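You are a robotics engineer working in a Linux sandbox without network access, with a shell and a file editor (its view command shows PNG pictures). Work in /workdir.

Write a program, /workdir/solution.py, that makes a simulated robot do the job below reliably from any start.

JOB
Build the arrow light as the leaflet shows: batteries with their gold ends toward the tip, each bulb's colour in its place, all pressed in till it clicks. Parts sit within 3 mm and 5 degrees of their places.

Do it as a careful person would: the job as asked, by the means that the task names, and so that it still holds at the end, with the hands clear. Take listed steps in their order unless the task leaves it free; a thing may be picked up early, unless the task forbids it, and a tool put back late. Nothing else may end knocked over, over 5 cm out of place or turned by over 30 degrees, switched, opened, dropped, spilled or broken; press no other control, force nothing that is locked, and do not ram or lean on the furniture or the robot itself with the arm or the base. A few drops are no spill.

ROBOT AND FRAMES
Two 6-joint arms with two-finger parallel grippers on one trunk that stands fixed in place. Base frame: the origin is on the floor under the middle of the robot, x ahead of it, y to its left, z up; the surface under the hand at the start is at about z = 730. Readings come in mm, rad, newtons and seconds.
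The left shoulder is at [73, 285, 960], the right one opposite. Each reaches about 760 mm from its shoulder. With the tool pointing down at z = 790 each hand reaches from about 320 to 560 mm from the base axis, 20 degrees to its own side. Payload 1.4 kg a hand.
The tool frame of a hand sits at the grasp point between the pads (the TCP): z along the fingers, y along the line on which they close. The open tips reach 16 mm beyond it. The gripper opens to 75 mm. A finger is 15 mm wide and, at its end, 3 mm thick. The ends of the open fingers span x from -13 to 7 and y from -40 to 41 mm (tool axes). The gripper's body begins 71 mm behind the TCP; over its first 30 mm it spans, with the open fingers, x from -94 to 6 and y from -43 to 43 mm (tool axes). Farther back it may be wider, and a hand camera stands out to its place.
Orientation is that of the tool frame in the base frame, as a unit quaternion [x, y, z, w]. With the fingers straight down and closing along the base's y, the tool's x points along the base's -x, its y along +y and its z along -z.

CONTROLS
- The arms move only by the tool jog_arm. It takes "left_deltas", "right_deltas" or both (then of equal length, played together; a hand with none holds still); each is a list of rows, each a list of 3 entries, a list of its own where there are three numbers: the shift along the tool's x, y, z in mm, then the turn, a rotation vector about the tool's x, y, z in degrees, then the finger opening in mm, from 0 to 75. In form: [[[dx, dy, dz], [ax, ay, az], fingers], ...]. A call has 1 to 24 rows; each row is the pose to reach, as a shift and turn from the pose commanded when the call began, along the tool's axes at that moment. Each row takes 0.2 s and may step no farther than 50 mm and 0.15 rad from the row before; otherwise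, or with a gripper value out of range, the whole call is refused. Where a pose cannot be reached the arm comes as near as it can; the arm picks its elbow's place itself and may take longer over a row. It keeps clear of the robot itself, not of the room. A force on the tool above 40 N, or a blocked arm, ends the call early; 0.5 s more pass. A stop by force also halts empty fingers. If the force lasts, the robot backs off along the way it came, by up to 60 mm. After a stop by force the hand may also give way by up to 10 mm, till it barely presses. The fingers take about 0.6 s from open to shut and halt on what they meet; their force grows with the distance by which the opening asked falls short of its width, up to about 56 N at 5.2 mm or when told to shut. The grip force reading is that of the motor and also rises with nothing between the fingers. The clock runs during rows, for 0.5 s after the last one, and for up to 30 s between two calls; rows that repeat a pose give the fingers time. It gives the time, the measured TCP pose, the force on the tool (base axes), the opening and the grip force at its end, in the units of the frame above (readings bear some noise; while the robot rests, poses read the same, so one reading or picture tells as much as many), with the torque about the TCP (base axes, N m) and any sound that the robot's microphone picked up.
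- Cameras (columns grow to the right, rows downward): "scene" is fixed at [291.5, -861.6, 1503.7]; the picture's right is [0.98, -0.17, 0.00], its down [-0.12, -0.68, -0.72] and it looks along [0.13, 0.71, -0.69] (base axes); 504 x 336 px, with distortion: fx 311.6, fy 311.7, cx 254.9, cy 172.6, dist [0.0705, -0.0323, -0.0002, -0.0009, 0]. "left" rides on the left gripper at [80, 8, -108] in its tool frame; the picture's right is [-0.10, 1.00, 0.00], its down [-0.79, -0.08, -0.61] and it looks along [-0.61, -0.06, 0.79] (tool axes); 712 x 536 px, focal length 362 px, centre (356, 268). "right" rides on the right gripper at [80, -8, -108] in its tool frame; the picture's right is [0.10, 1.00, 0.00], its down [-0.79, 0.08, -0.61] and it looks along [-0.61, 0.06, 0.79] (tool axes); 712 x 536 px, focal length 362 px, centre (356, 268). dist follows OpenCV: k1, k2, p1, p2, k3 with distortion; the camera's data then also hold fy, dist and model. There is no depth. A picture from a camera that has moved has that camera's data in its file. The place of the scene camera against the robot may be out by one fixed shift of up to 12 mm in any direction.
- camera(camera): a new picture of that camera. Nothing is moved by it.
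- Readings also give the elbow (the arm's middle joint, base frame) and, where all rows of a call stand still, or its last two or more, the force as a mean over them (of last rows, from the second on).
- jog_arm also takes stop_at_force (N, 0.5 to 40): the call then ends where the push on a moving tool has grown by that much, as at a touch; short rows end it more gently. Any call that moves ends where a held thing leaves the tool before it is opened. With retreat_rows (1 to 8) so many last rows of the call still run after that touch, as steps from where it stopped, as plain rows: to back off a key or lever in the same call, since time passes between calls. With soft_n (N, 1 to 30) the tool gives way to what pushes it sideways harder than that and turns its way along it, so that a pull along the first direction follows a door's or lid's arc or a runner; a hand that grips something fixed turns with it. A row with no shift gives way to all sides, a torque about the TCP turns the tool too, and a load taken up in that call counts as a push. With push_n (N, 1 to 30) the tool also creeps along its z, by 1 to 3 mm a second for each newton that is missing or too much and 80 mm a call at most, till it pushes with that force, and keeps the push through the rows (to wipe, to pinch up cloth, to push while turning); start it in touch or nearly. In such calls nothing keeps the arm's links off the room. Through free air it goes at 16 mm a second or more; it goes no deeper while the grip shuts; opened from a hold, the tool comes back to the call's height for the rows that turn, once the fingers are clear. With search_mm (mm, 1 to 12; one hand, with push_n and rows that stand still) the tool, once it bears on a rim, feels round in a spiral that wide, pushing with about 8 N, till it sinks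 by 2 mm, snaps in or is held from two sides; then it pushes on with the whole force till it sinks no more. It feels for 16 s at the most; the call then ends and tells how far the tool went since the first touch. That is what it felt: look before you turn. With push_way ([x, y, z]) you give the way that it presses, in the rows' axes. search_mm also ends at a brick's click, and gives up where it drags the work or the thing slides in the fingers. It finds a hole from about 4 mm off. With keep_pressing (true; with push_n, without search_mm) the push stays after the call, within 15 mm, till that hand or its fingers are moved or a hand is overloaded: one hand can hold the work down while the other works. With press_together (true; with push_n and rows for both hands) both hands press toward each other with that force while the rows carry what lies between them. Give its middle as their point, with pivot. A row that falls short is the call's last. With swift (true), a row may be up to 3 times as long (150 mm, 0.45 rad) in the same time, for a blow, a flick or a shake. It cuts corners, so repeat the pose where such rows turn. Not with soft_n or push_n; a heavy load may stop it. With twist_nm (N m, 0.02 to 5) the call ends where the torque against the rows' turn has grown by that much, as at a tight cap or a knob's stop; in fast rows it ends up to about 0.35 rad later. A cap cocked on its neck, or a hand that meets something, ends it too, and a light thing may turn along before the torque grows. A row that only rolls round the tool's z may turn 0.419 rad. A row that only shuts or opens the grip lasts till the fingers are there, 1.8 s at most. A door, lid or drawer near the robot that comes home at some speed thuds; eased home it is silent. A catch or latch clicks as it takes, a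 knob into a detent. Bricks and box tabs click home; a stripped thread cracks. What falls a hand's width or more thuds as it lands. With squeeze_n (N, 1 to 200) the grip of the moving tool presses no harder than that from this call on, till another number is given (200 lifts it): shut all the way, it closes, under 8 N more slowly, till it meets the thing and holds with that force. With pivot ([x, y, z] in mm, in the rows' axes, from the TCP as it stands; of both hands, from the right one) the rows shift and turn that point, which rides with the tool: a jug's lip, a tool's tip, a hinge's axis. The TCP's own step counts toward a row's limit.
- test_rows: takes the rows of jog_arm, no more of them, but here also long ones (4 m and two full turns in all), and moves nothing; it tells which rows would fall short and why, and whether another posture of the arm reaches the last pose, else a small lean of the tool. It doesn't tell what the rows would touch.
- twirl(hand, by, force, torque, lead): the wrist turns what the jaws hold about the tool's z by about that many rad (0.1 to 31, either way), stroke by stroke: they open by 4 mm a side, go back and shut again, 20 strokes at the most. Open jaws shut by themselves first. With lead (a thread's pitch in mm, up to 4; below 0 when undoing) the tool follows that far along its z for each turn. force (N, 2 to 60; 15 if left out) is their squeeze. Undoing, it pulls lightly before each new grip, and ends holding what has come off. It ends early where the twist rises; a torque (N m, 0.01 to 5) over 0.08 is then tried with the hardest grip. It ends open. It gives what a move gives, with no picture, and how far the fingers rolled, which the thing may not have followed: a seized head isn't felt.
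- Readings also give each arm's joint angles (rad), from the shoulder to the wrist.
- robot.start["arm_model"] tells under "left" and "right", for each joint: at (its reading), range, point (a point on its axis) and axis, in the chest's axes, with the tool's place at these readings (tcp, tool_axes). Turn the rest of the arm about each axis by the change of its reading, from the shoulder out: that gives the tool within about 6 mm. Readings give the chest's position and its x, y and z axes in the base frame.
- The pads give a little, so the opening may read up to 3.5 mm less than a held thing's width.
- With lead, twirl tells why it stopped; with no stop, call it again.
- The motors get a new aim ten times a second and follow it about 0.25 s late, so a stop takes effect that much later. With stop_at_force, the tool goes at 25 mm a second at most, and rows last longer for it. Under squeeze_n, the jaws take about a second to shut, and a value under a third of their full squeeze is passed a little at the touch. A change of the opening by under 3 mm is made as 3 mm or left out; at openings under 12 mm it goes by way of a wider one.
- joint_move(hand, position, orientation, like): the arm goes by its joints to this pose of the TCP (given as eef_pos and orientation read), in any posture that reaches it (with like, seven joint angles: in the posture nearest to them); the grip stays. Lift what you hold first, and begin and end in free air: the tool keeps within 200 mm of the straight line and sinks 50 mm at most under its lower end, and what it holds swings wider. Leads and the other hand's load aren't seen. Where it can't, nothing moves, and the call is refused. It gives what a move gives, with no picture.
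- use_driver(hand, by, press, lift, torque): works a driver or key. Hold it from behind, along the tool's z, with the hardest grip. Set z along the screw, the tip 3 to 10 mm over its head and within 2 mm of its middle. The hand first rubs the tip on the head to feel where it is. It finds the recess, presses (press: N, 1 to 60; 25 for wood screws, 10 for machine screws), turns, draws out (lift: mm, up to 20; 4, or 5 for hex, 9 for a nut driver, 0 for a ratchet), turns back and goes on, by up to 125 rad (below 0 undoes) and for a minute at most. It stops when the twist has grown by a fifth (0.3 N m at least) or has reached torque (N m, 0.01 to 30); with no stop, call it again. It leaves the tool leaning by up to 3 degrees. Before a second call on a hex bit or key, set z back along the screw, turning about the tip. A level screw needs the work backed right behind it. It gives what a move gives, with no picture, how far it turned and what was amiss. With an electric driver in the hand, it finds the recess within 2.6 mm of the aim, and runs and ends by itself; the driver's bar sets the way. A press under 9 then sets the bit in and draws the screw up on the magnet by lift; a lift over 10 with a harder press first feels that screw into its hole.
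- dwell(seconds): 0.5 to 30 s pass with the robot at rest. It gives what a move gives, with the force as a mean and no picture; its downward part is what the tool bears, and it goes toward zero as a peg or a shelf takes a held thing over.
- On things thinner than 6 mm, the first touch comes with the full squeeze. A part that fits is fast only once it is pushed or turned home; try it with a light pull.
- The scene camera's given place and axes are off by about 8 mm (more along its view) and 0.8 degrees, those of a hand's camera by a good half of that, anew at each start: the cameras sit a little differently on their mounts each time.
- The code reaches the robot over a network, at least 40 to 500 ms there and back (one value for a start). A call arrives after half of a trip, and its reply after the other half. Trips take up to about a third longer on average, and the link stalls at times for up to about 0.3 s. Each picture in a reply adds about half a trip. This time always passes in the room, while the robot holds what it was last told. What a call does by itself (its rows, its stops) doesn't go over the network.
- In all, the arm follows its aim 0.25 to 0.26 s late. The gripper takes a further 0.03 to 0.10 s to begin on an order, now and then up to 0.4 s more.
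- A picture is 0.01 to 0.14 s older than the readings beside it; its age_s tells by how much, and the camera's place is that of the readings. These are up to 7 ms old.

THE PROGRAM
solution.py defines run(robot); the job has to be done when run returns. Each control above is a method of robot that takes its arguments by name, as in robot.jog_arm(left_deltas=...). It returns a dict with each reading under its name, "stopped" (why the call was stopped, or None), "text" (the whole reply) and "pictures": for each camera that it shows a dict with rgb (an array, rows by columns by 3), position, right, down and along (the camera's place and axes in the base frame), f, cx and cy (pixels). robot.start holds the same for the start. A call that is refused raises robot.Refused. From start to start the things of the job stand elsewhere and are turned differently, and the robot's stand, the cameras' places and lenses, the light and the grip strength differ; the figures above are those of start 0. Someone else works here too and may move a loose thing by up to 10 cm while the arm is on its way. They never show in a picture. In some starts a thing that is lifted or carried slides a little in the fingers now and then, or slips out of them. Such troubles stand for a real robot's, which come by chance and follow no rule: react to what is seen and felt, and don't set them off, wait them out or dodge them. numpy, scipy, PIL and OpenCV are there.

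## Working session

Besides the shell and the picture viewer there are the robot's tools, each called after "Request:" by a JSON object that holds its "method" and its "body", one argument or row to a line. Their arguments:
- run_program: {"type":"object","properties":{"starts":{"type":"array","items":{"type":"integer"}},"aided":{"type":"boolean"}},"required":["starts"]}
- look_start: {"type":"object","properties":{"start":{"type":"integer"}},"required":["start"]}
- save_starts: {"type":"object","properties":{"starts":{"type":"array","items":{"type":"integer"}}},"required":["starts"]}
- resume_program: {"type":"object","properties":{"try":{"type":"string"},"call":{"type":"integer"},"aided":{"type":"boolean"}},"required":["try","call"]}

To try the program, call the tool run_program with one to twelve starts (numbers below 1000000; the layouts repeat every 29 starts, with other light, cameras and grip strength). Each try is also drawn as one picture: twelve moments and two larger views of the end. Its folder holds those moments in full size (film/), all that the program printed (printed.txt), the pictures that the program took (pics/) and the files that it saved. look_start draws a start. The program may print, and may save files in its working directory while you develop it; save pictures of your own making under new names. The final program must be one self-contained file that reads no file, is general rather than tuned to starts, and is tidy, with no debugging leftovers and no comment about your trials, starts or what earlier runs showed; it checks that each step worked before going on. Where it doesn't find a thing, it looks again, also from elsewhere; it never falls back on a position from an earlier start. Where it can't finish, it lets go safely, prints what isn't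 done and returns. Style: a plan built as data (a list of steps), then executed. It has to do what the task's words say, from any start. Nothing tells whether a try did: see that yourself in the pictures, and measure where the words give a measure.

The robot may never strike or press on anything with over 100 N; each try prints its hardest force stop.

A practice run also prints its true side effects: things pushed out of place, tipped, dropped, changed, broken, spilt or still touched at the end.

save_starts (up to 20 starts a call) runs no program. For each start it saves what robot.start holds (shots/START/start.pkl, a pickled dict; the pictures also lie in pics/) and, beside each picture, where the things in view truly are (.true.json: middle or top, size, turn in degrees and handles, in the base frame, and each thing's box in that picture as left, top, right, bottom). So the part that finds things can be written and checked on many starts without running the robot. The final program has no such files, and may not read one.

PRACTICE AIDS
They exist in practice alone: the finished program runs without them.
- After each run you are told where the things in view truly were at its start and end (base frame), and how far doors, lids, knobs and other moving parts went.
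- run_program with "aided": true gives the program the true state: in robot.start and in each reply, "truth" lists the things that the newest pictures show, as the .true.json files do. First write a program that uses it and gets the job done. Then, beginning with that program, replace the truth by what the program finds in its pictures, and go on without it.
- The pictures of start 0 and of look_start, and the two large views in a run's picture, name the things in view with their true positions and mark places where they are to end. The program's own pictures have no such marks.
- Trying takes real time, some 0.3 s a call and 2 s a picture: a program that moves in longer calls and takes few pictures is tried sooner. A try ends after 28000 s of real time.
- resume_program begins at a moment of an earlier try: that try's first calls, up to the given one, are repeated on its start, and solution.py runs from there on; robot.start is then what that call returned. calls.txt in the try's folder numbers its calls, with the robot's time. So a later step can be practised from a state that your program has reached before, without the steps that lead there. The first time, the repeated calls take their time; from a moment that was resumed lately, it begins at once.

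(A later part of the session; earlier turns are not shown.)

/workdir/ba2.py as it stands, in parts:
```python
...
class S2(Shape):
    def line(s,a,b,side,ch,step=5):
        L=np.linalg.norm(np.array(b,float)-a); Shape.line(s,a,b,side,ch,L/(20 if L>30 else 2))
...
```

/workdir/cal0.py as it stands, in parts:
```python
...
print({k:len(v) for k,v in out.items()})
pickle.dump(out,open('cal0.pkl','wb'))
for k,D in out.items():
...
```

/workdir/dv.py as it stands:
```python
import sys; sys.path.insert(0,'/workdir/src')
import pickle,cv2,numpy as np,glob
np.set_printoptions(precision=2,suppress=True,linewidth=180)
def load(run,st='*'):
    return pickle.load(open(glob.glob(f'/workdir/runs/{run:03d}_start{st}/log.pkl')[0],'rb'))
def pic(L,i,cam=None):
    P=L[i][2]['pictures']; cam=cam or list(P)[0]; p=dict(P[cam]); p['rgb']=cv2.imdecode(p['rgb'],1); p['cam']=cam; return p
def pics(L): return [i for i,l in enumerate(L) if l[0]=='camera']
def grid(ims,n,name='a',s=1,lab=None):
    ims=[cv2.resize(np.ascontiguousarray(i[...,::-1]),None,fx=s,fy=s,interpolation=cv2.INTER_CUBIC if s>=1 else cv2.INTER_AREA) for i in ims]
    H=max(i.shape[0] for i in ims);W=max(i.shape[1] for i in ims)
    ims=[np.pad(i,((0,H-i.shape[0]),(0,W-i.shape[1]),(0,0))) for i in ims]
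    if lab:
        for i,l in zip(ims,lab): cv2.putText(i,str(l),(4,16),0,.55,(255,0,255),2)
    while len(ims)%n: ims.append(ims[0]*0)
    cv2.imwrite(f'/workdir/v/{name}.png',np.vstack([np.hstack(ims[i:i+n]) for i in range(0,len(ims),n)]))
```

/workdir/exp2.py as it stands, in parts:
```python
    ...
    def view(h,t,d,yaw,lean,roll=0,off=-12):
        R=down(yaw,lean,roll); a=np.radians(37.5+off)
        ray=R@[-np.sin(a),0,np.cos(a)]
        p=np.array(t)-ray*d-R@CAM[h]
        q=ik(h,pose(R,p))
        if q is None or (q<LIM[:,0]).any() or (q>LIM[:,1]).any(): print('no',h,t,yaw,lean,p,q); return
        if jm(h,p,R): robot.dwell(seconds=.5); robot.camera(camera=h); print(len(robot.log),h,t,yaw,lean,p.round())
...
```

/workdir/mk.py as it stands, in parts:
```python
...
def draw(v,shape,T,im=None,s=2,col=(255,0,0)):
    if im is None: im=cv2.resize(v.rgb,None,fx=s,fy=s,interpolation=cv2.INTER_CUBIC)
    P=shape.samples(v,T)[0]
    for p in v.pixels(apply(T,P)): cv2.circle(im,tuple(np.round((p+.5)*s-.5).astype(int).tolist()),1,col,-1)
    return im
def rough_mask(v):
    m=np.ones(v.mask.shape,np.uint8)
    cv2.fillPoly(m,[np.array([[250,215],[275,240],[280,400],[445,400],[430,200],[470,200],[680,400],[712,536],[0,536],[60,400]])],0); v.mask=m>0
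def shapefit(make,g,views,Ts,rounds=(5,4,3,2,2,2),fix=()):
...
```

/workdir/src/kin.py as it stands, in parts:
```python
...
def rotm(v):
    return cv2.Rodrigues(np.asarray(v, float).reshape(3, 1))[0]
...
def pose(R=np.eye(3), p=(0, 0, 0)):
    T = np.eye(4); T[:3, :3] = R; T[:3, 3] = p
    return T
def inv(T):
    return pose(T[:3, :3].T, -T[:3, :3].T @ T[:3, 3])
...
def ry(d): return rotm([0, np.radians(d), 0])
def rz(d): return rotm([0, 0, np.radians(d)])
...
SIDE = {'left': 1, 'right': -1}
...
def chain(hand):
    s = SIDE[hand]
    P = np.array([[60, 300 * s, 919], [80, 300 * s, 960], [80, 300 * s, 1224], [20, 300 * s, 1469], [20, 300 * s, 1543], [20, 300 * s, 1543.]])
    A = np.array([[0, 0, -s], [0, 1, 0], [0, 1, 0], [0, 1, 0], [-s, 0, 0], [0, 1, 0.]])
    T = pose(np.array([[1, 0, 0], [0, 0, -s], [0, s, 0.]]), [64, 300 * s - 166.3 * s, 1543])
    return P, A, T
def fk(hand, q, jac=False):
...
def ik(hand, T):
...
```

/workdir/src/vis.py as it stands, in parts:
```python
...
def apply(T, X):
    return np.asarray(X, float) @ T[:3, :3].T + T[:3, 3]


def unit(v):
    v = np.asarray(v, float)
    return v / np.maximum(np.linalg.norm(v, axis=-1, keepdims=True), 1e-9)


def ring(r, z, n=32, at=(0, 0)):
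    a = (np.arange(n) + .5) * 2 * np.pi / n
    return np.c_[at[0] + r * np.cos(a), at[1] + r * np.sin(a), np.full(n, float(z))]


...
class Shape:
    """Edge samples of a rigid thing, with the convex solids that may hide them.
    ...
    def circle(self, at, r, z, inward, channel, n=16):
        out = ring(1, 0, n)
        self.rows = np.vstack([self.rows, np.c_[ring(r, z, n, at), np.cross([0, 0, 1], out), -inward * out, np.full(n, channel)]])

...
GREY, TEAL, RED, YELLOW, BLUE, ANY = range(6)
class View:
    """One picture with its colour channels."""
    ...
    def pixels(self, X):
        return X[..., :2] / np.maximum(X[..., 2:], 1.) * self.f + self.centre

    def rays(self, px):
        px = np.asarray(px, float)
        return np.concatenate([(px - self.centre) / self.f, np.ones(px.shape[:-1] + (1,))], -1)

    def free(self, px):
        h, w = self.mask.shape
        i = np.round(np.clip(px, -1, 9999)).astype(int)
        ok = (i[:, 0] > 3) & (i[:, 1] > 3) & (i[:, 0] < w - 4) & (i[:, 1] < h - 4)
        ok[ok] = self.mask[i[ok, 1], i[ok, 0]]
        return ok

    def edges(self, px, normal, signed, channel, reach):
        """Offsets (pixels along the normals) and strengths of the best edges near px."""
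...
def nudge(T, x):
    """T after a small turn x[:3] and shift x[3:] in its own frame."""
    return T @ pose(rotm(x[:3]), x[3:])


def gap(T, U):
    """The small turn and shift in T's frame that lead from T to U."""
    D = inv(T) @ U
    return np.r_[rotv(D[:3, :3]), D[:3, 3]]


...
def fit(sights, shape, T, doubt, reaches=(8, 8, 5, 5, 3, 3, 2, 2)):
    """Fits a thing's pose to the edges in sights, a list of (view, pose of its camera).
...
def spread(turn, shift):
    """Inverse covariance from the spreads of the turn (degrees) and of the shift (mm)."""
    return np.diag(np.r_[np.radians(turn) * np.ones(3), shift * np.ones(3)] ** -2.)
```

```bash
cd /workdir; cat > cal1.py <<'E'
exec(open('mk.py').read())
from scipy.optimize import least_squares
out=pickle.load(open('cal0.pkl','rb'))
MOUNT={'left':pose(rotm(np.radians([-28.45,-31.35,91.75])),[79.4,7.9,-108.2]),'right':pose(rotm(np.radians([-30.56,-27.71,81.07])),[79.7,-7.9,-106.8])}
for k,D in out.items():
    h=k[1]
    M=np.array([gap(np.eye(4),inv(fk(h,d['q']))@d['read']) for d in D])*[57.3,57.3,57.3,1,1,1];print(k,M.mean(0),M.std(0))
def grav(h,q):
    # gravity torques from point masses
    P,A,T0=chain(h);T=np.eye(4);ps=[];axs=[];Ts=[]
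    for p,a,v in zip(P,A,q):
        ps.append(T[:3,:3]@p+T[:3,3]);axs.append(T[:3,:3]@a);R=rotm(a*v);T=T@pose(R,p-R@p);Ts.append(T)
    tool=T@T0
    ms=[(1,1.4,apply(Ts[1],(P[1]+P[2])/2)),(2,1.,apply(Ts[2],(P[2]+P[3])/2)),(3,.47,apply(Ts[3],P[4])),(4,.4,apply(Ts[4],P[4])),(5,.8,apply(tool,[-35,0,-95]))]
    return np.array([sum(np.cross((c-ps[j])/1000,[0,0,-9.81*m])@axs[j] for i,m,c in ms if i>=j) for j in range(6)])
for k,D in out.items():
    h=k[1];names=sorted({(d['n'],tuple(d['O'][:2,3])) for d in D})
    for d in D: d['qq']=ik(h,d['read']@inv(MOUNT[h]));d['tau']=grav(h,d['qq'])
    for mode in (0,1,2,3):
        def res(x,raw=False):
            r=[]
            for d in D:
                q=d['qq']+x[:6]
                if mode>=1: q=q+x[12:18]*d['tau']
                if mode==2: q=q+x[18:24]*np.tanh(d['tau']/.03)
                if mode==3: q=q+x[18:24]*np.tanh(d['tau']/.03)+x[24:30]*np.sin(d['qq'])+x[30:36]*np.cos(d['qq'])
                C=nudge(fk(h,q)@MOUNT[h],x[6:12]);j=36+3*names.index((d['n'],tuple(d['O'][:2,3])))
                O=nudge(d['O'],np.r_[0,0,x[j],x[j+1],x[j+2],0]);e=gap(C,O@inv(d['T']))
                e[3:]+=np.cross(e[:3],[0,0,200])
                r.append(e*[57.3,57.3,57.3,1,1,1] if raw else e*[200,200,200,1,1,1])
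            if raw: return np.array(r)
            return np.r_[np.ravel(r),x[:6]/.05*.3,x[6:9]/.008*.3,x[9:12]/4*.3,x[12:36]/.05*.3,x[36::3]/.005*.3,x[37::3]*.6,x[38::3]*.6]
        s=least_squares(res,np.zeros(36+3*len(names)),loss='soft_l1',x_scale='jac');x=s.x
        print(k,mode,res(x,True).std(0),'off',x[:6]*57.3,*(('flex',x[12:18]*57.3) if mode else ()),*(('bl',x[18:24]*57.3) if mode>1 else ()))
        if mode==3: print('      sin',x[24:30]*57.3,'cos',x[30:36]*57.3,'mount',x[6:9]*57.3,x[9:12])
E
time python3 cal1.py | sed 's/  */ /g'
```

```text
(1, 'left') [ -28.46 -31.36 91.71 79.22 7.3 -108.24] [0.09 0.07 0.06 0.82 0.85 0.31]
(1, 'right') [ -30.56 -27.7 81.04 80.09 -8.31 -106.62] [0.1 0.09 0.08 0.69 0.57 0.35]
(5, 'left') [ -28.35 -31.27 91.82 79.41 7.92 -108.02] [0.25 0.26 0.06 0.56 0.66 0.69]
(5, 'right') [ -30.57 -27.71 81.14 79.61 -7.91 -106.89] [0.08 0.07 0.06 0.45 0.45 0.24]
(15, 'left') [ -28.48 -31.39 91.7 79.39 8.28 -108.39] [0.07 0.09 0.06 0.79 0.54 0.3 ]
(15, 'right') [ -30.55 -27.77 81.03 79.42 -7.48 -106.71] [0.07 0.08 0.06 0.62 0.49 0.33]
(1, 'left') 0 [0.32 0.18 0.22 1.12 2.71 2.25] off [-0.55 0.09 0.2 -2.76 -1.26 1.54]
(1, 'left') 1 [0.31 0.17 0.21 1.13 2.72 2.07] off [-0.57 -0.35 -2.88 -2.74 -1.23 1.54] flex [-0. 0.03 0.57 0.03 -0.18 3.1 ]
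(1, 'left') 2 [0.3 0.16 0.2 1.12 2.71 2.08] off [-0.58 -0.14 -1.27 -2.79 -1.26 1.53] flex [ 0. 0.02 0.51 -0.12 0.15 -3.76] bl [-0. -0.14 -1.27 0.09 -0.05 0.28]
(1, 'left') 3 [0.31 0.12 0.19 1.09 2.71 2.03] off [-0.77 -2.54 0.94 -4.74 -2.38 1.64] flex [ 0. 0.44 0.08 -0.57 1.46 -2.97] bl [ 0. -2.54 0.94 0.08 -0.06 0.11]
 sin [ 0.24 -2.71 -1.78 0.97 1.14 -0.11] cos [ 0.15 2.04 0.39 2.11 -0.82 -0.03] mount [-0.18 0.01 0.1 ] [-4.58 -3.22 -3.87]
(1, 'right') 0 [0.2 0.2 0.17 1.29 1.6 1.73] off [-0.6 0.54 -0.09 1.95 -0.88 -0.05]
(1, 'right') 1 [0.16 0.15 0.15 1.15 1.5 1.58] off [-0.56 -0.71 -1.1 2.08 -0.87 -0.06] flex [-0. 0.05 0.22 0.69 0.73 -0.5 ]
(1, 'right') 2 [0.17 0.15 0.15 1.11 1.42 1.6 ] off [-0.57 -0.34 -0.43 2.05 -0.9 -0.07] flex [ 0. 0.05 0.18 0.56 -0.91 1.39] bl [ 0. -0.34 -0.43 0.08 0.19 -0.08]
(1, 'right') 3 [0.17 0.18 0.15 0.96 1.24 1.24] off [-1.06 -1.9 -0.16 2.91 3.72 -0.05] flex [-0. 0.69 -0.11 0.03 1.44 0.08] bl [ 0. -1.9 -0.16 0.21 0.08 -0.17]
 sin [-0.49 -4.84 -0.2 0.12 -4.66 -0.06] cos [ 0.7 -0.08 -1.04 -0.4 -0.18 -0.21] mount [ 0.66 -0.15 0.01] [-3.66 -0.92 -1.93]
(5, 'left') 0 [0.4 0.32 0.26 0.9 1.28 1.23] off [ 0.26 -0.11 0.62 0.68 1.3 -0.08]
(5, 'left') 1 [0.4 0.31 0.23 0.9 1.2 1.21] off [ 0.28 -0.39 1.3 0.89 1.34 -0.04] flex [-0. 0.02 -0.17 0.49 0.78 2.58]
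(5, 'left') 2 [0.39 0.32 0.24 0.92 1.15 1.17] off [ 0.27 -0.14 1.22 0.84 1.32 -0.05] flex [ 0. 0.01 -0.38 0.24 0.41 0.49] bl [-0. -0.14 1.22 0.14 0.04 0.09]
(5, 'left') 3 [0.39 0.28 0.25 0.88 0.99 1.12] off [-1. 1.04 0.51 -1.71 4.81 -0.04] flex [-0. -0.63 -0.03 1.07 1.35 0.29] bl [-0. 1.04 0.51 -0.01 0.02 0.16]
 sin [ 0.35 6.16 -0.79 2.24 -3.54 0.08] cos [ 1.32 1.37 -0.02 1.18 -0.35 0.06] mount [-0.25 0.05 0.04] [-0.02 -5.12 6.89]
(5, 'right') 0 [0.32 0.28 0.36 1.41 1.45 1.76] off [ 0.09 -0.17 0.53 -0.81 0.44 -2.26]
(5, 'right') 1 [0.31 0.26 0.32 1.33 1.45 1.51] off [ 0.09 -0.86 -2.34 -0.83 0.46 -2.23] flex [-0. 0.07 0.51 0.35 -0.72 0.87]
(5, 'right') 2 [0.3 0.26 0.32 1.33 1.47 1.49] off [ 0.1 -0.4 -1.18 -0.86 0.46 -2.22] flex [-0. 0.06 0.51 0.27 -0. -0.77] bl [-0. -0.4 -1.18 0.07 -0.1 0.07]
(5, 'right') 3 [0.3 0.23 0.31 1.26 1.6 1.2 ] off [ 0.88 -1.64 -1.21 2.42 3.34 -2.13] flex [ 0. 0.8 0.35 -1.5 -1.23 -0.89] bl [-0. -1.64 -1.21 0.34 -0.24 0.07]
 sin [-0.28 -6.88 1. -3.02 -2.96 -0.04] cos [-0.8 -1.57 -0.12 -0.96 1.15 -0.24] mount [-0.45 0.28 0.33] [-5.24 -0.91 1.45]
(15, 'left') 0 [0.64 0.39 0.25 2.91 4.88 1.53] off [ 0.37 0.63 -0.24 3.62 1.68 0.81]
(15, 'left') 1 [0.7 0.35 0.22 2.75 4.75 1.52] off [ 0.37 0.85 -1.59 4.2 1.76 0.71] flex [-0. -0. 0.07 0.73 -0.47 4.76]
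(15, 'left') 2 [0.7 0.35 0.22 2.76 4.74 1.51] off [ 0.37 0.43 -0.8 4.19 1.76 0.72] flex [-0. -0. 0.08 0.77 -0.19 -0.08] bl [ 0. 0.43 -0.8 -0.02 -0.04 0.21]
(15, 'left') 3 [0.71 0.28 0.24 2.38 4.5 1.53] off [ 2.29 -0.95 -0.48 5.9 7.65 0.67] flex [-0. 0.08 0.1 0.3 -1.42 -0.29] bl [ 0. -0.95 -0.48 0.12 -0.05 0.29]
 sin [-0.82 0.13 -1.01 -1.45 -5.95 0.1 ] cos [-1.87 2.64 0.26 -1.17 0.57 0.19] mount [-0.02 0.15 0.21] [-3.31 -0.9 -1.22]
(15, 'right') 0 [0.25 0.2 0.16 0.95 1.37 1.29] off [-0.37 0.63 -0.17 1.7 -0.31 -2.27]
(15, 'right') 1 [0.21 0.15 0.16 0.9 1.29 1.23] off [-0.36 -0.41 0.28 1.84 -0.35 -2.19] flex [-0. 0.06 -0.06 0.53 0.38 -4.2 ]
(15, 'right') 2 [0.22 0.15 0.16 0.84 1.24 1.26] off [-0.38 -0.19 0.19 1.83 -0.4 -2.21] flex [ 0. 0.06 -0.08 0.49 -1.36 1.82] bl [-0. -0.19 0.19 0.03 0.2 -0.27]
(15, 'right') 3 [0.22 0.13 0.18 0.79 0.99 1.1 ] off [-0.57 -0.48 0.15 1.45 2.8 -2.16] flex [ 0. 0.55 -0.35 0.35 1.49 1.48] bl [-0. -0.48 0.15 0.16 0.11 -0.4 ]
 sin [-0.48 -4.62 0.49 0.88 -3.15 -0.07] cos [ 0.42 -1.58 -0.87 0.24 -0.94 -0.06] mount [ 0.28 -0.04 -0.06] [-1.18 1.96 1.11]
real	1m53.337s
user	2m21.277s
sys	0m0.151s
```

```bash
cd /workdir; python3 - <<'E'
from dv import *
L=load(7,1);I=pics(L)
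g=lambda i:(255*(pic(L,i)['rgb']/255)**.6).astype(np.uint8)
grid([g(I[k])[150:] for k in (0,3,5,37,40,42)],2,'a',1)
print([L[I[k]-1][2]['left_gripper_width'] for k in range(7)])
E
```

```text
[75.0, 60.0, 45.0, 30.1, 15.0, 0.0, 74.9]
```

View /workdir/v/a.png

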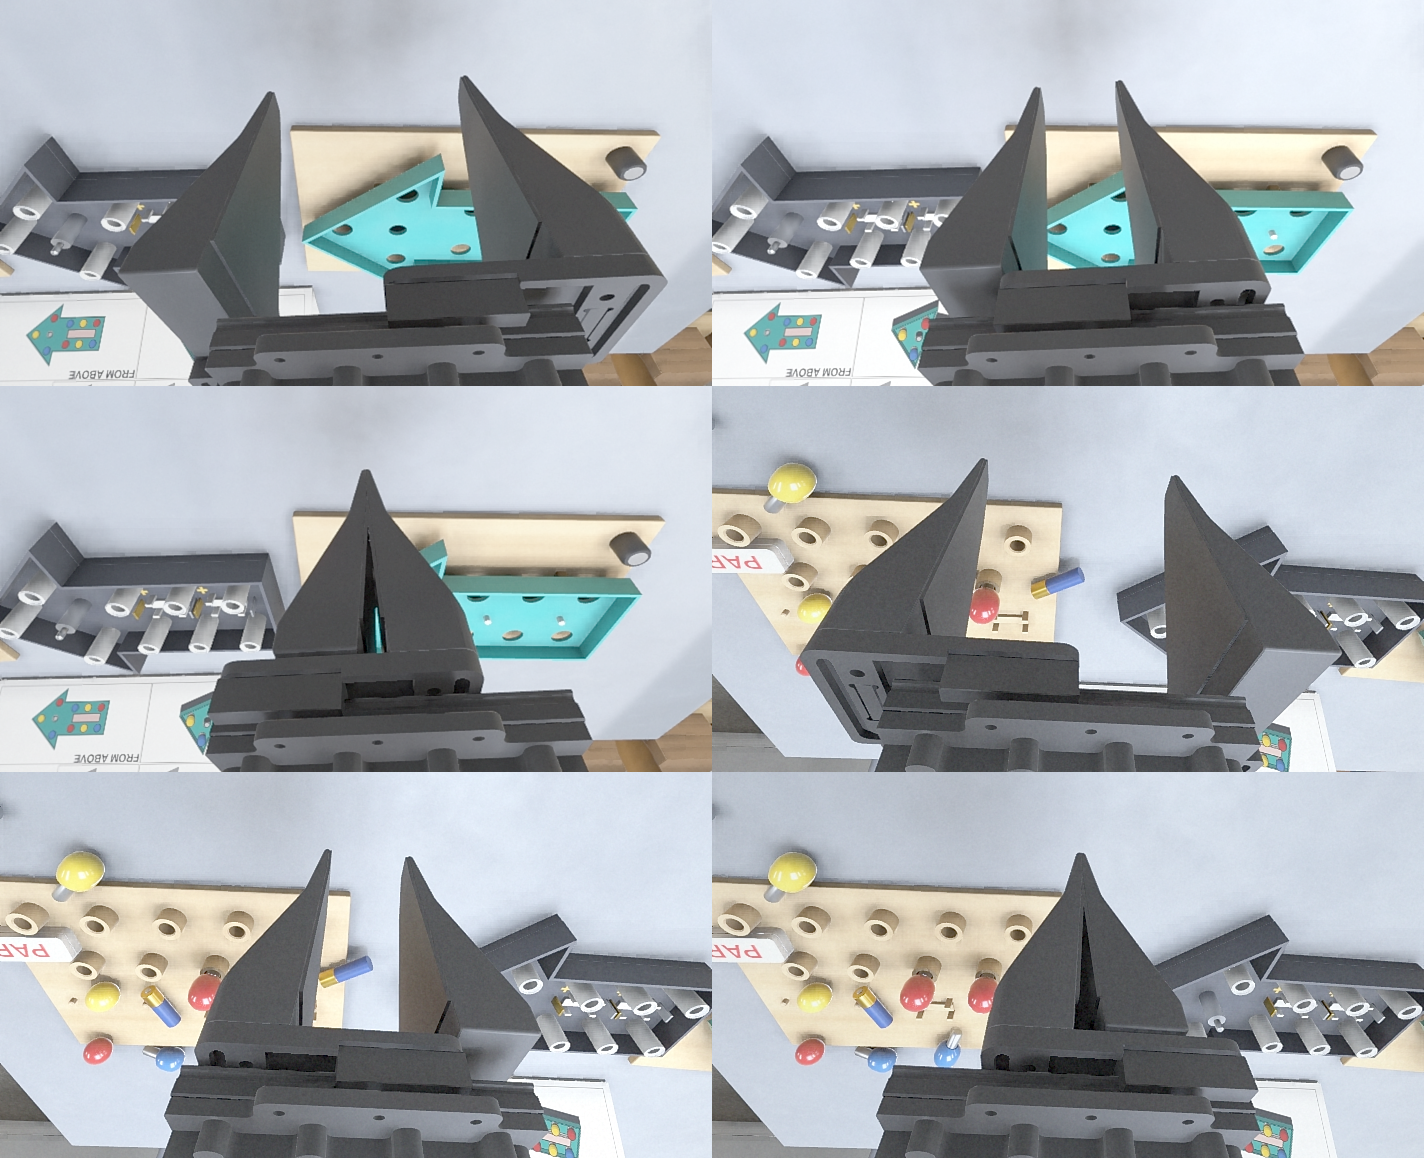

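```bash
cd /workdir; cat > fing0.py <<'E'
exec(open('mk.py').read())
from scipy.optimize import least_squares
MOUNT={'left':pose(rotm(np.radians([-28.45,-31.35,91.75])),[79.4,7.9,-108.2]),'right':pose(rotm(np.radians([-30.56,-27.71,81.07])),[79.7,-7.9,-106.8])}
def tips(rgb):
    g=cv2.GaussianBlur(rgb.astype(np.float32).max(2),(0,0),.6);bg=np.percentile(g[:250],60)
    m=(g<bg*.62).astype(np.uint8);m=cv2.morphologyEx(m,cv2.MORPH_OPEN,np.ones((2,2)))
    out=[]
    for x0,x1 in ((225,305),(425,495)):
        n,lab,st,_=cv2.connectedComponentsWithStats(m[180:275,x0:x1]);k=1+np.argmax(st[1:,4]);ys,xs=np.nonzero(lab==k)
        if st[k,4]>2500 or ys.min()==0: return None
        s=ys<ys.min()+2;out.append([xs[s].mean()+x0-.5,ys.min()+180-1])
    return np.array(out)
for h in SIDE:
    A=[]
    for s in range(29):
        p=pickle.load(open(f'shots/{s}/start.pkl','rb'))['pictures'][h];t=tips(p['rgb'])
        if t is not None and 180<t[1,0]-t[0,0]<220 and abs(abs(t[1,1]-t[0,1])-16)<7: A.append(t)
    A=np.array(A);print(h,len(A),A.mean(0),A.std(0))
    v=View(p);r=v.rays(A.mean(0))@MOUNT[h][:3,:3].T;c=MOUNT[h][:3,3];print('at z=16',c+r*((16-c[2])/r[:,2:]))
# stereo profile
for st in (1,5,15):
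  L=load(7,st);I=pics(L)
  for h,k0 in (('left',0),('right',37)):
    c=MOUNT[h][:3,3];R=MOUNT[h][:3,:3];rows=[]
    ims=[cv2.GaussianBlur(pic(L,I[k0+k])['rgb'].astype(np.float32).max(2),(0,0),.6) for k in range(6)];os=[75,60,45,30,15,0]
    for phi in np.radians(np.r_[26:48:.25]):
        ys=np.linspace(-.6,.6,1601);d=np.c_[np.full(len(ys),-np.sin(phi)),ys,np.full(len(ys),np.cos(phi))];px=v.pixels(d@R).astype(np.float32)
        E=[]
        for im,o in zip(ims[:5],os):
            g=cv2.remap(im,px[None,:,0],px[None,:,1],cv2.INTER_LINEAR)[0];e=[]
            for sg in (-1,1):
                y0=(sg*(o/2+2)-c[1])/135;i=np.argmin(abs(ys-y0));i=i-20+np.argmin(g[i-20:i+20]);th=np.percentile(im[:250],60)*.62
                if g[i]>th: e+= [np.nan]*2;continue
                a=i;b=i
                while a>0 and g[a]<th:a-=1
                while b<1600 and g[b]<th:b+=1
                e+=[ys[a],ys[b]]
            E.append(e)
        E=np.array(E);row=[np.degrees(phi)]
        if np.isnan(E).any(): continue
        for a,b in((0,3),(1,2)):
            w=(E[:,b]-E[:,a]);n=5 if a==0 else 4;k=np.polyfit(np.array(os[:n]),w[:n],1);rho=1/k[0];row+=[c[0]-rho*np.sin(phi),c[2]+rho*np.cos(phi),k[1]*rho/2,np.std(w[:n]-np.polyval(k,os[:n]))*rho]
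        rows.append(row)
    if st==5 or (st==1 and h=='right'): print(st,h,'phi, outer x z y res, inner x z y res');print(np.array(rows)[[0,2,4,8,12,16,24,32,40,48]].round(1))
E
python3 fing0.py | sed 's/  */ /g'
```

```text
left 3 [[248.85 238.67]
 [447.8 222.33]] [[2.76 2.62]
 [3.65 3.3 ]]
at z=16 [[ 2.81 -43.37 16. ]
 [ 2.68 37.14 16. ]]
right 5 [[249.9 219.4 ]
 [452.07 236.4 ]] [[13.2 5.04]
 [ 9.9 5.31]]
at z=16 [[ 4.66 -41.82 16. ]
 [ 4.69 38.51 16. ]]
1 right phi, outer x z y res, inner x z y res
[[ 34.2 3.6 5. 4.9 0.1 -5.1 17.8 0. 0. ]
 [ 34.8 3.8 2.6 5.2 0.1 -7. 18.2 0.1 0.1]
 [ 35.2 3.7 0.7 5.6 0.1 -8. 17.3 0.1 0.1]
 [ 36.2 3.7 -3.2 6.3 0. -10.2 15.8 0.1 0. ]
 [ 37.2 3.8 -6.9 7. 0.1 -12.4 14.3 0.1 0.1]
 [ 38.2 2.5 -8.8 25.4 6.3 -106.8 129.7 5.9 0.1]
 [ 40.2 4.4 -17.8 10.3 0.1 -16.7 7. -0.1 0. ]
 [ 42.2 12.3 -32.6 10.9 3.4 -18.2 1. -0.9 1.1]
 [ 44.2 7.8 -33. 15.9 5.6 -23.5 -0.8 0.2 0.1]
 [ 46.2 -64.5 31.2 63.1 1.3 -27.5 -4.2 0.6 0. ]]
5 left phi, outer x z y res, inner x z y res
[[ 32.2 7.6 5.5 2.4 0.1 6.9 6.7 1. 0.1]
 [ 32.8 7.3 3.9 3.1 0.1 5.7 6.3 -0.1 0. ]
 [ 33.2 7.3 1.8 3.5 0. 4.2 6.5 -0. 0. ]
 [ 34.2 7.2 -2.2 4.1 0.1 1.1 6.8 0. 0. ]
 [ 35.2 7.1 -5.9 4.9 0.1 -1.7 6.6 -0. 0. ]
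 [ 36.2 7.1 -9.6 5.5 0.1 -4.7 6.4 0.1 0. ]
 [ 38.2 7.1 -16.5 6.7 0.1 -7.7 2.3 -0. 0. ]
 [ 40.2 7.3 -23. 8.3 0.1 -11. -1.4 -0. 0.1]
 [ 42.2 -1.4 -19.3 15.7 2.7 52. -78. -29.1 7.9]
 [ 44.2 16.1 -43.3 10.1 3.1 -17.8 -8.4 0.3 0. ]]
5 right phi, outer x z y res, inner x z y resTraceback (most recent call last):
  File "/workdir/fing0.py", line 44, in <module>
    if st==5 or (st==1 and h=='right'): print(st,h,'phi, outer x z y res, inner x z y res');print(np.array(rows)[[0,2,4,8,12,16,24,32,40,48]].round(1))
                                                                                                  ~~~~~~~~~~~~~~^^^^^^^^^^^^^^^^^^^^^^^^^^^^^
IndexError: index 48 is out of bounds for axis 0 with size 41
```

```bash
cd /workdir; cat > fing1.py <<'E'
exec(open('mk.py').read())
MOUNT={'left':pose(rotm(np.radians([-28.45,-31.35,91.75])),[79.4,7.9,-108.2]),'right':pose(rotm(np.radians([-30.56,-27.71,81.07])),[79.7,-7.9,-106.8])}
ERR={(1,'left'):[-.18,.01,.1,-4.58,-3.22,-3.87],(1,'right'):[.66,-.15,.01,-3.66,-.92,-1.93],(5,'left'):[-.25,.05,.04,0,-5.12,6.89],(5,'right'):[-.45,.28,.33,-5.24,-.91,1.45],(15,'left'):[0,.15,.21,-3.31,-.9,-1.22],(15,'right'):[.28,-.04,-.06,-1.18,1.96,1.11]}
can=np.full((900,1500,3),255,np.uint8);cols=[(255,0,0),(0,160,0),(0,0,255),(200,0,200),(0,170,170),(0,0,0)];n=0
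def P(x,z,ox=650): return (int(ox+x*10),int(680+z*10))
for t in range(-60,30,10):
    cv2.line(can,P(t,-70),P(t,20),(220,)*3);cv2.line(can,P(-70,t),P(90,t),(220,)*3);cv2.putText(can,str(t),P(t,21),0,.4,(0,0,0));cv2.putText(can,str(t),P(-64,t),0,.4,(0,0,0))
for t in range(0,40,10): cv2.line(can,P(t,-70,1000),P(t,20,1000),(220,)*3);cv2.putText(can,str(t),P(t,21,1000),0,.4,(0,0,0))
crops=[]
for st in (1,5,15):
  L=load(7,st);I=pics(L)
  for h,k0 in (('left',0),('right',37)):
    e=np.array(ERR[st,h]);M=nudge(MOUNT[h],np.r_[np.radians(e[:3]),e[3:]]);c=M[:3,3];R=M[:3,:3]
    v=View(pic(L,I[k0]))
    allm=np.percentile([pic(L,I[k0+k])['rgb'].max(2) for k in range(6,37)],85,axis=0).astype(np.float32)
    ims=[cv2.GaussianBlur(pic(L,I[k0+k])['rgb'].astype(np.float32).max(2),(0,0),.6) for k in range(6)];os=[75,60,45,30,15,0];ims[0]=cv2.GaussianBlur(allm,(0,0),.6)
    if st!=15: crops.append(np.hstack([np.dstack([allm]*3).astype(np.uint8)[205:295,215:290],np.dstack([allm]*3).astype(np.uint8)[205:295,430:505]]))
    for phi in np.radians(np.r_[26:66:.2]):
        ys=np.linspace(-1,1,4001);d=np.c_[np.full(len(ys),-np.sin(phi)),ys,np.full(len(ys),np.cos(phi))];px=v.pixels(d@R).astype(np.float32);E=[]
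        for im,o in zip(ims[:5],os):
            g=cv2.remap(im,px[None,:,0],px[None,:,1],cv2.INTER_LINEAR)[0];e=[]
            for sg in (-1,1):
                y0=(sg*(o/2+2)-c[1])/135;i=np.argmin(abs(ys-y0));i=i-30+np.argmin(g[i-30:i+30]);th=np.percentile(im[:250],60)*.62
                if g[i]>th: e+= [np.nan]*2;continue
                a=i;b=i
                while a>0 and g[a]<th:a-=1
                while b<4000 and g[b]<th:b+=1
                e+=[ys[a],ys[b]]
            E.append(e)
        E=np.array(E)
        if np.isnan(E[0]).any(): continue
        rho=75/(E[0,2]-E[0,1]);cv2.circle(can,P(c[0]-rho*np.sin(phi),c[2]+rho*np.cos(phi)),2,cols[n],-1)
        if abs(phi-.7)<.001 : print(st,h,'y mid',c[1]+rho*(E[0,2]+E[0,1])/2)
        if np.isnan(E).any(): continue
        w=E[:,3]-E[:,0];k=np.polyfit(os[:5],w,1);rho=1/k[0]
        if np.std(w-np.polyval(k,os[:5]))*abs(rho)<.25:
            z=c[2]+rho*np.cos(phi);cv2.circle(can,P(c[0]-rho*np.sin(phi),z),3,cols[n],1);cv2.circle(can,P(k[1]*rho/2,z,1000),2,cols[n],-1)
    n+=1
cr=cv2.resize(np.hstack(crops),None,fx=2.5,fy=2.5,interpolation=cv2.INTER_CUBIC)
cv2.imwrite('v/a.png',np.vstack([can[150:],cr]))
E
python3 fing1.py
```

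```text
(no output)
```

View /workdir/v/a.png

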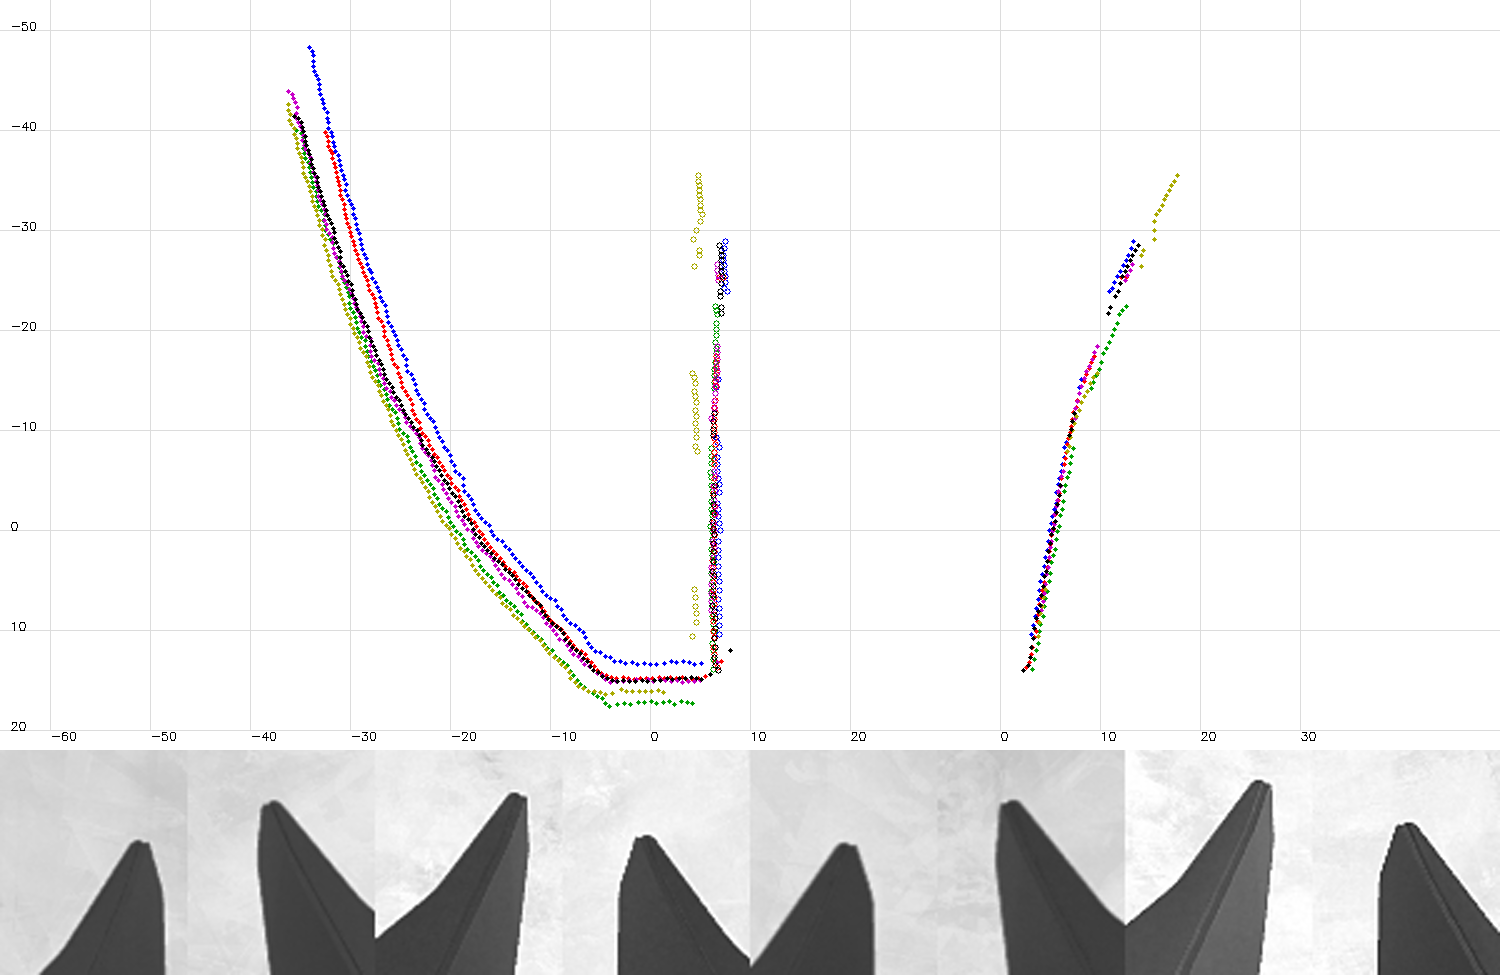

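```bash
cd /workdir; cat >> src/vis.py <<'E'


def lathe(profile, n=40):
    return np.vstack([ring(r, z, n) for r, z in profile])


class Body:
    """A thing that is seen by its silhouette: convex parts as (points, channel, signed), plus edges."""

    def __init__(self, parts, edges=None):
        self.parts, self.edges = parts, edges

    def hulls(self, view, T):
        out = []
        for P, _, _ in self.parts:
            px = view.pixels(apply(T, P))
            order = cv2.convexHull(px.astype(np.float32), returnPoints=False)[:, 0]
            out.append((P[order], px[order]))
        return out

    def samples(self, view, T):
        hulls, out = self.hulls(view, T), []
        for k, ((P, px), (_, channel, signed)) in enumerate(zip(hulls, self.parts)):
            step = np.roll(px, -1, 0) - px
            ends = np.cumsum(np.linalg.norm(step, axis=1))
            s = np.linspace(0, ends[-1], int(np.clip(ends[-1] / 3, 12, 120)), endpoint=False) + 1e-3
            i = np.minimum(np.searchsorted(ends, s), len(P) - 1)
            share = 1 - (ends[i] - s) / np.maximum(np.linalg.norm(step[i], axis=1), 1e-9)
            Q = P[i] + share[:, None] * (np.roll(P, -1, 0)[i] - P[i])
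            at, inward = view.pixels(apply(T, Q)), unit(np.c_[-step[i, 1], step[i, 0]])
            ok = view.free(at)
            for j, (_, other) in enumerate(hulls):
                if j != k:
                    ok &= depth_inside(other, at) < -1.5
            out.append((Q[ok], inward[ok] * (-1 if signed < 0 else 1), np.full(ok.sum(), bool(signed)), np.full(ok.sum(), channel)))
        if self.edges is not None:
            out.append(self.edges.samples(view, T))
        return tuple(np.concatenate(column) for column in zip(*out))


def depth_inside(hull, px):
    """How far the pixels are inside a convex polygon (below zero outside)."""
    step = unit(np.roll(hull, -1, 0) - hull)
    inward = np.c_[-step[:, 1], step[:, 0]]
    return (px @ inward.T - (hull * inward).sum(1)).min(1)
E
cat > fing2.py <<'E'
exec(open('mk.py').read())
MOUNT={'left':pose(rotm(np.radians([-28.45,-31.35,91.75])),[79.4,7.9,-108.2]),'right':pose(rotm(np.radians([-30.56,-27.71,81.07])),[79.7,-7.9,-106.8])}
ERR={(1,'left'):[-.18,.01,.1,-4.58,-3.22,-3.87],(1,'right'):[.66,-.15,.01,-3.66,-.92,-1.93],(5,'left'):[-.25,.05,.04,0,-5.12,6.89],(5,'right'):[-.45,.28,.33,-5.24,-.91,1.45],(15,'left'):[0,.15,.21,-3.31,-.9,-1.22],(15,'right'):[.28,-.04,-.06,-1.18,1.96,1.11]}
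ZI=[15.5,10,5,0,-8,-18,-28,-40];ZO=[14,5,-5,-12,-20,-28,-36]
def fingers(g,o=75):
    S=Shape()
    for s in (-1,1):
        A=[(6.3,s*o/2,15.5)]+[(g[f'i{k}'],s*o/2,z) for k,z in enumerate(ZI)]
        for a,b in zip(A,A[1:]): S.line(a,b,[0,-s,0],GREY,np.linalg.norm(np.subtract(a,b))/4)
        A=[(6.3,s*(o/2+g[f'o{k}']),z) for k,z in enumerate(ZO)]
        for a,b in zip(A,A[1:]): S.line(a,b,[0,s,0],GREY,np.linalg.norm(np.subtract(a,b))/4)
        S.line((6.3,s*(o/2+.6),g['zt']),(6.3,s*(o/2+2.2),g['zt']),[0,0,1],GREY,.5)
    return S
g=dict(zt=15,i0=-4.5,i1=-10,i2=-14,i3=-18.3,i4=-23,i5=-28,i6=-31.4,i7=-35,o0=2.8,o1=4.4,o2=6.2,o3=7.8,o4=10.6,o5=13.8,o6=18)
V=[];Ts=[]
for st in (1,5,15):
  L=load(7,st);I=pics(L)
  for h,k0 in (('left',0),('right',37)):
    e=np.array(ERR[st,h]);M=nudge(MOUNT[h],np.r_[np.radians(e[:3]),e[3:]]);p=pic(L,I[k0]);p['rgb']=np.percentile([pic(L,I[k0+k])['rgb'] for k in range(6,37)],85,axis=0).astype(np.uint8)
    v=View(p);T,sh,n,H=fit([(v,np.eye(4))],fingers(g),inv(M),spread(.1,4));V.append(v);Ts.append(T);print(sh,gap(M,inv(T))*[57,57,57,1,1,1])
g,Ts2=shapefit(fingers,g,V,Ts,(3,3,2,2,2),fix=('i0','i3','i6','o1','o4'))
for a,b in zip(Ts,Ts2): print(gap(a,b)*[57,57,57,1,1,1])
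# bulb
L=load(6);ZG=[-5,-2,1,4,7,10,13,16,19,21,22.7,23.5]
def bulb(g,ch): return Body([(lathe([(g[f'r{k}'],z) for k,z in enumerate(ZG)]),ch,1),(lathe([(g['rs']-1.2,-23.5),(g['rs'],-22.3),(g['rs'],-5)]),ANY,0)])
g=dict(rs=5.6,**{f'r{k}':r for k,r in enumerate([8,10.3,12,12.8,13,12.9,12.2,10.7,8.5,6.2,3.5,.5])})
def bpose(c,yaw,tilt,a): return pose(rz(a)@ry(tilt),c)
ims=[]
for i,c,ch in ((73,[364,-509,741],BLUE),(76,[364,-509,741],BLUE),(67,[355,-279,741],YELLOW),(70,[355,-279,741],YELLOW),(64,[355,-279,741],YELLOW),(49,[485,-501,743],RED)):
    v=View(pic(L,i));rough_mask(v);best=None
    for a in range(0,360,20):
        T,sh,n,H=fit([(v,v.read)],bulb(g,ch),bpose(c,0,75,a),spread(15,6),(14,14,10,8,5,5,3,3,2,2))
        if best is None or n>best[1]: best=(T,n,sh)
    T=inv(v.read)@best[0];print(i,best[1:],best[0][:3,3],np.degrees(np.arccos(best[0][2,2])))
    u=v.pixels(T[:3,3]).astype(int)*5;im=draw(v,bulb(g,ch),T,s=5,col=(0,255,0));ims.append(im[max(0,u[1]-280):u[1]+280,u[0]-250:u[0]+250])
grid(ims,3)
E
python3 fing2.py
```

```text
0.8728813559322034 [-0.   -0.01 -0.04 -0.05 -0.71  0.64]
0.9067796610169492 [-0.   -0.   -0.04 -0.46  1.37 -2.71]
0.8559322033898306 [ 0.   -0.01 -0.02 -0.31  0.02 -0.67]
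0.8983050847457628 [ 0.   -0.   -0.06 -0.41  0.11 -1.13]
0.864406779661017 [-0.01 -0.02 -0.08 -0.79 -0.67 -3.17]
0.8813559322033898 [-0.    0.    0.03 -0.39  0.09 -1.17]
mad [0.06, 0.06, 0.07, 0.08, 0.06, 0.07]
{'zt': 15.13, 'i0': -4.5, 'i1': -9.9, 'i2': -14.37, 'i3': -18.3, 'i4': -23.67, 'i5': -30.32, 'i6': -31.4, 'i7': -44.79, 'o0': 2.85, 'o1': 4.4, 'o2': 6.11, 'o3': 7.37, 'o4': 10.6, 'o5': 13.91, 'o6': 17.21}
[-0.05 -0.36  0.08  0.09  0.03 -0.11]
[ 0.08 -0.25  0.28  0.1   0.11 -0.07]
[-0.11 -0.38 -0.11  0.07 -0.04 -0.11]
[ 0.09 -0.39  0.42  0.15  0.16 -0.19]
[-0.07 -0.48  0.34  0.08  0.14 -0.28]
[ 0.1  -0.41  0.06  0.06  0.02 -0.11]
73 (73, np.float64(0.8902439024390244)) [ 368.6  -504.56  735.57] 53.52779119045823
76 (69, np.float64(0.9078947368421053)) [ 367.81 -499.83  737.68] 81.88705553073892
67 (61, np.float64(0.7261904761904762)) [ 357.53 -281.83  739.49] 77.20056264761855
70 (67, np.float64(0.8701298701298701)) [ 358.87 -277.34  733.55] 71.78486997928535
64 (40, np.float64(0.851063829787234)) [ 355.38 -279.13  737.57] 69.6218730836507
49 (42, np.float64(0.9545454545454546)) [ 484.84 -507.35  742.14] 103.35770752360924
```

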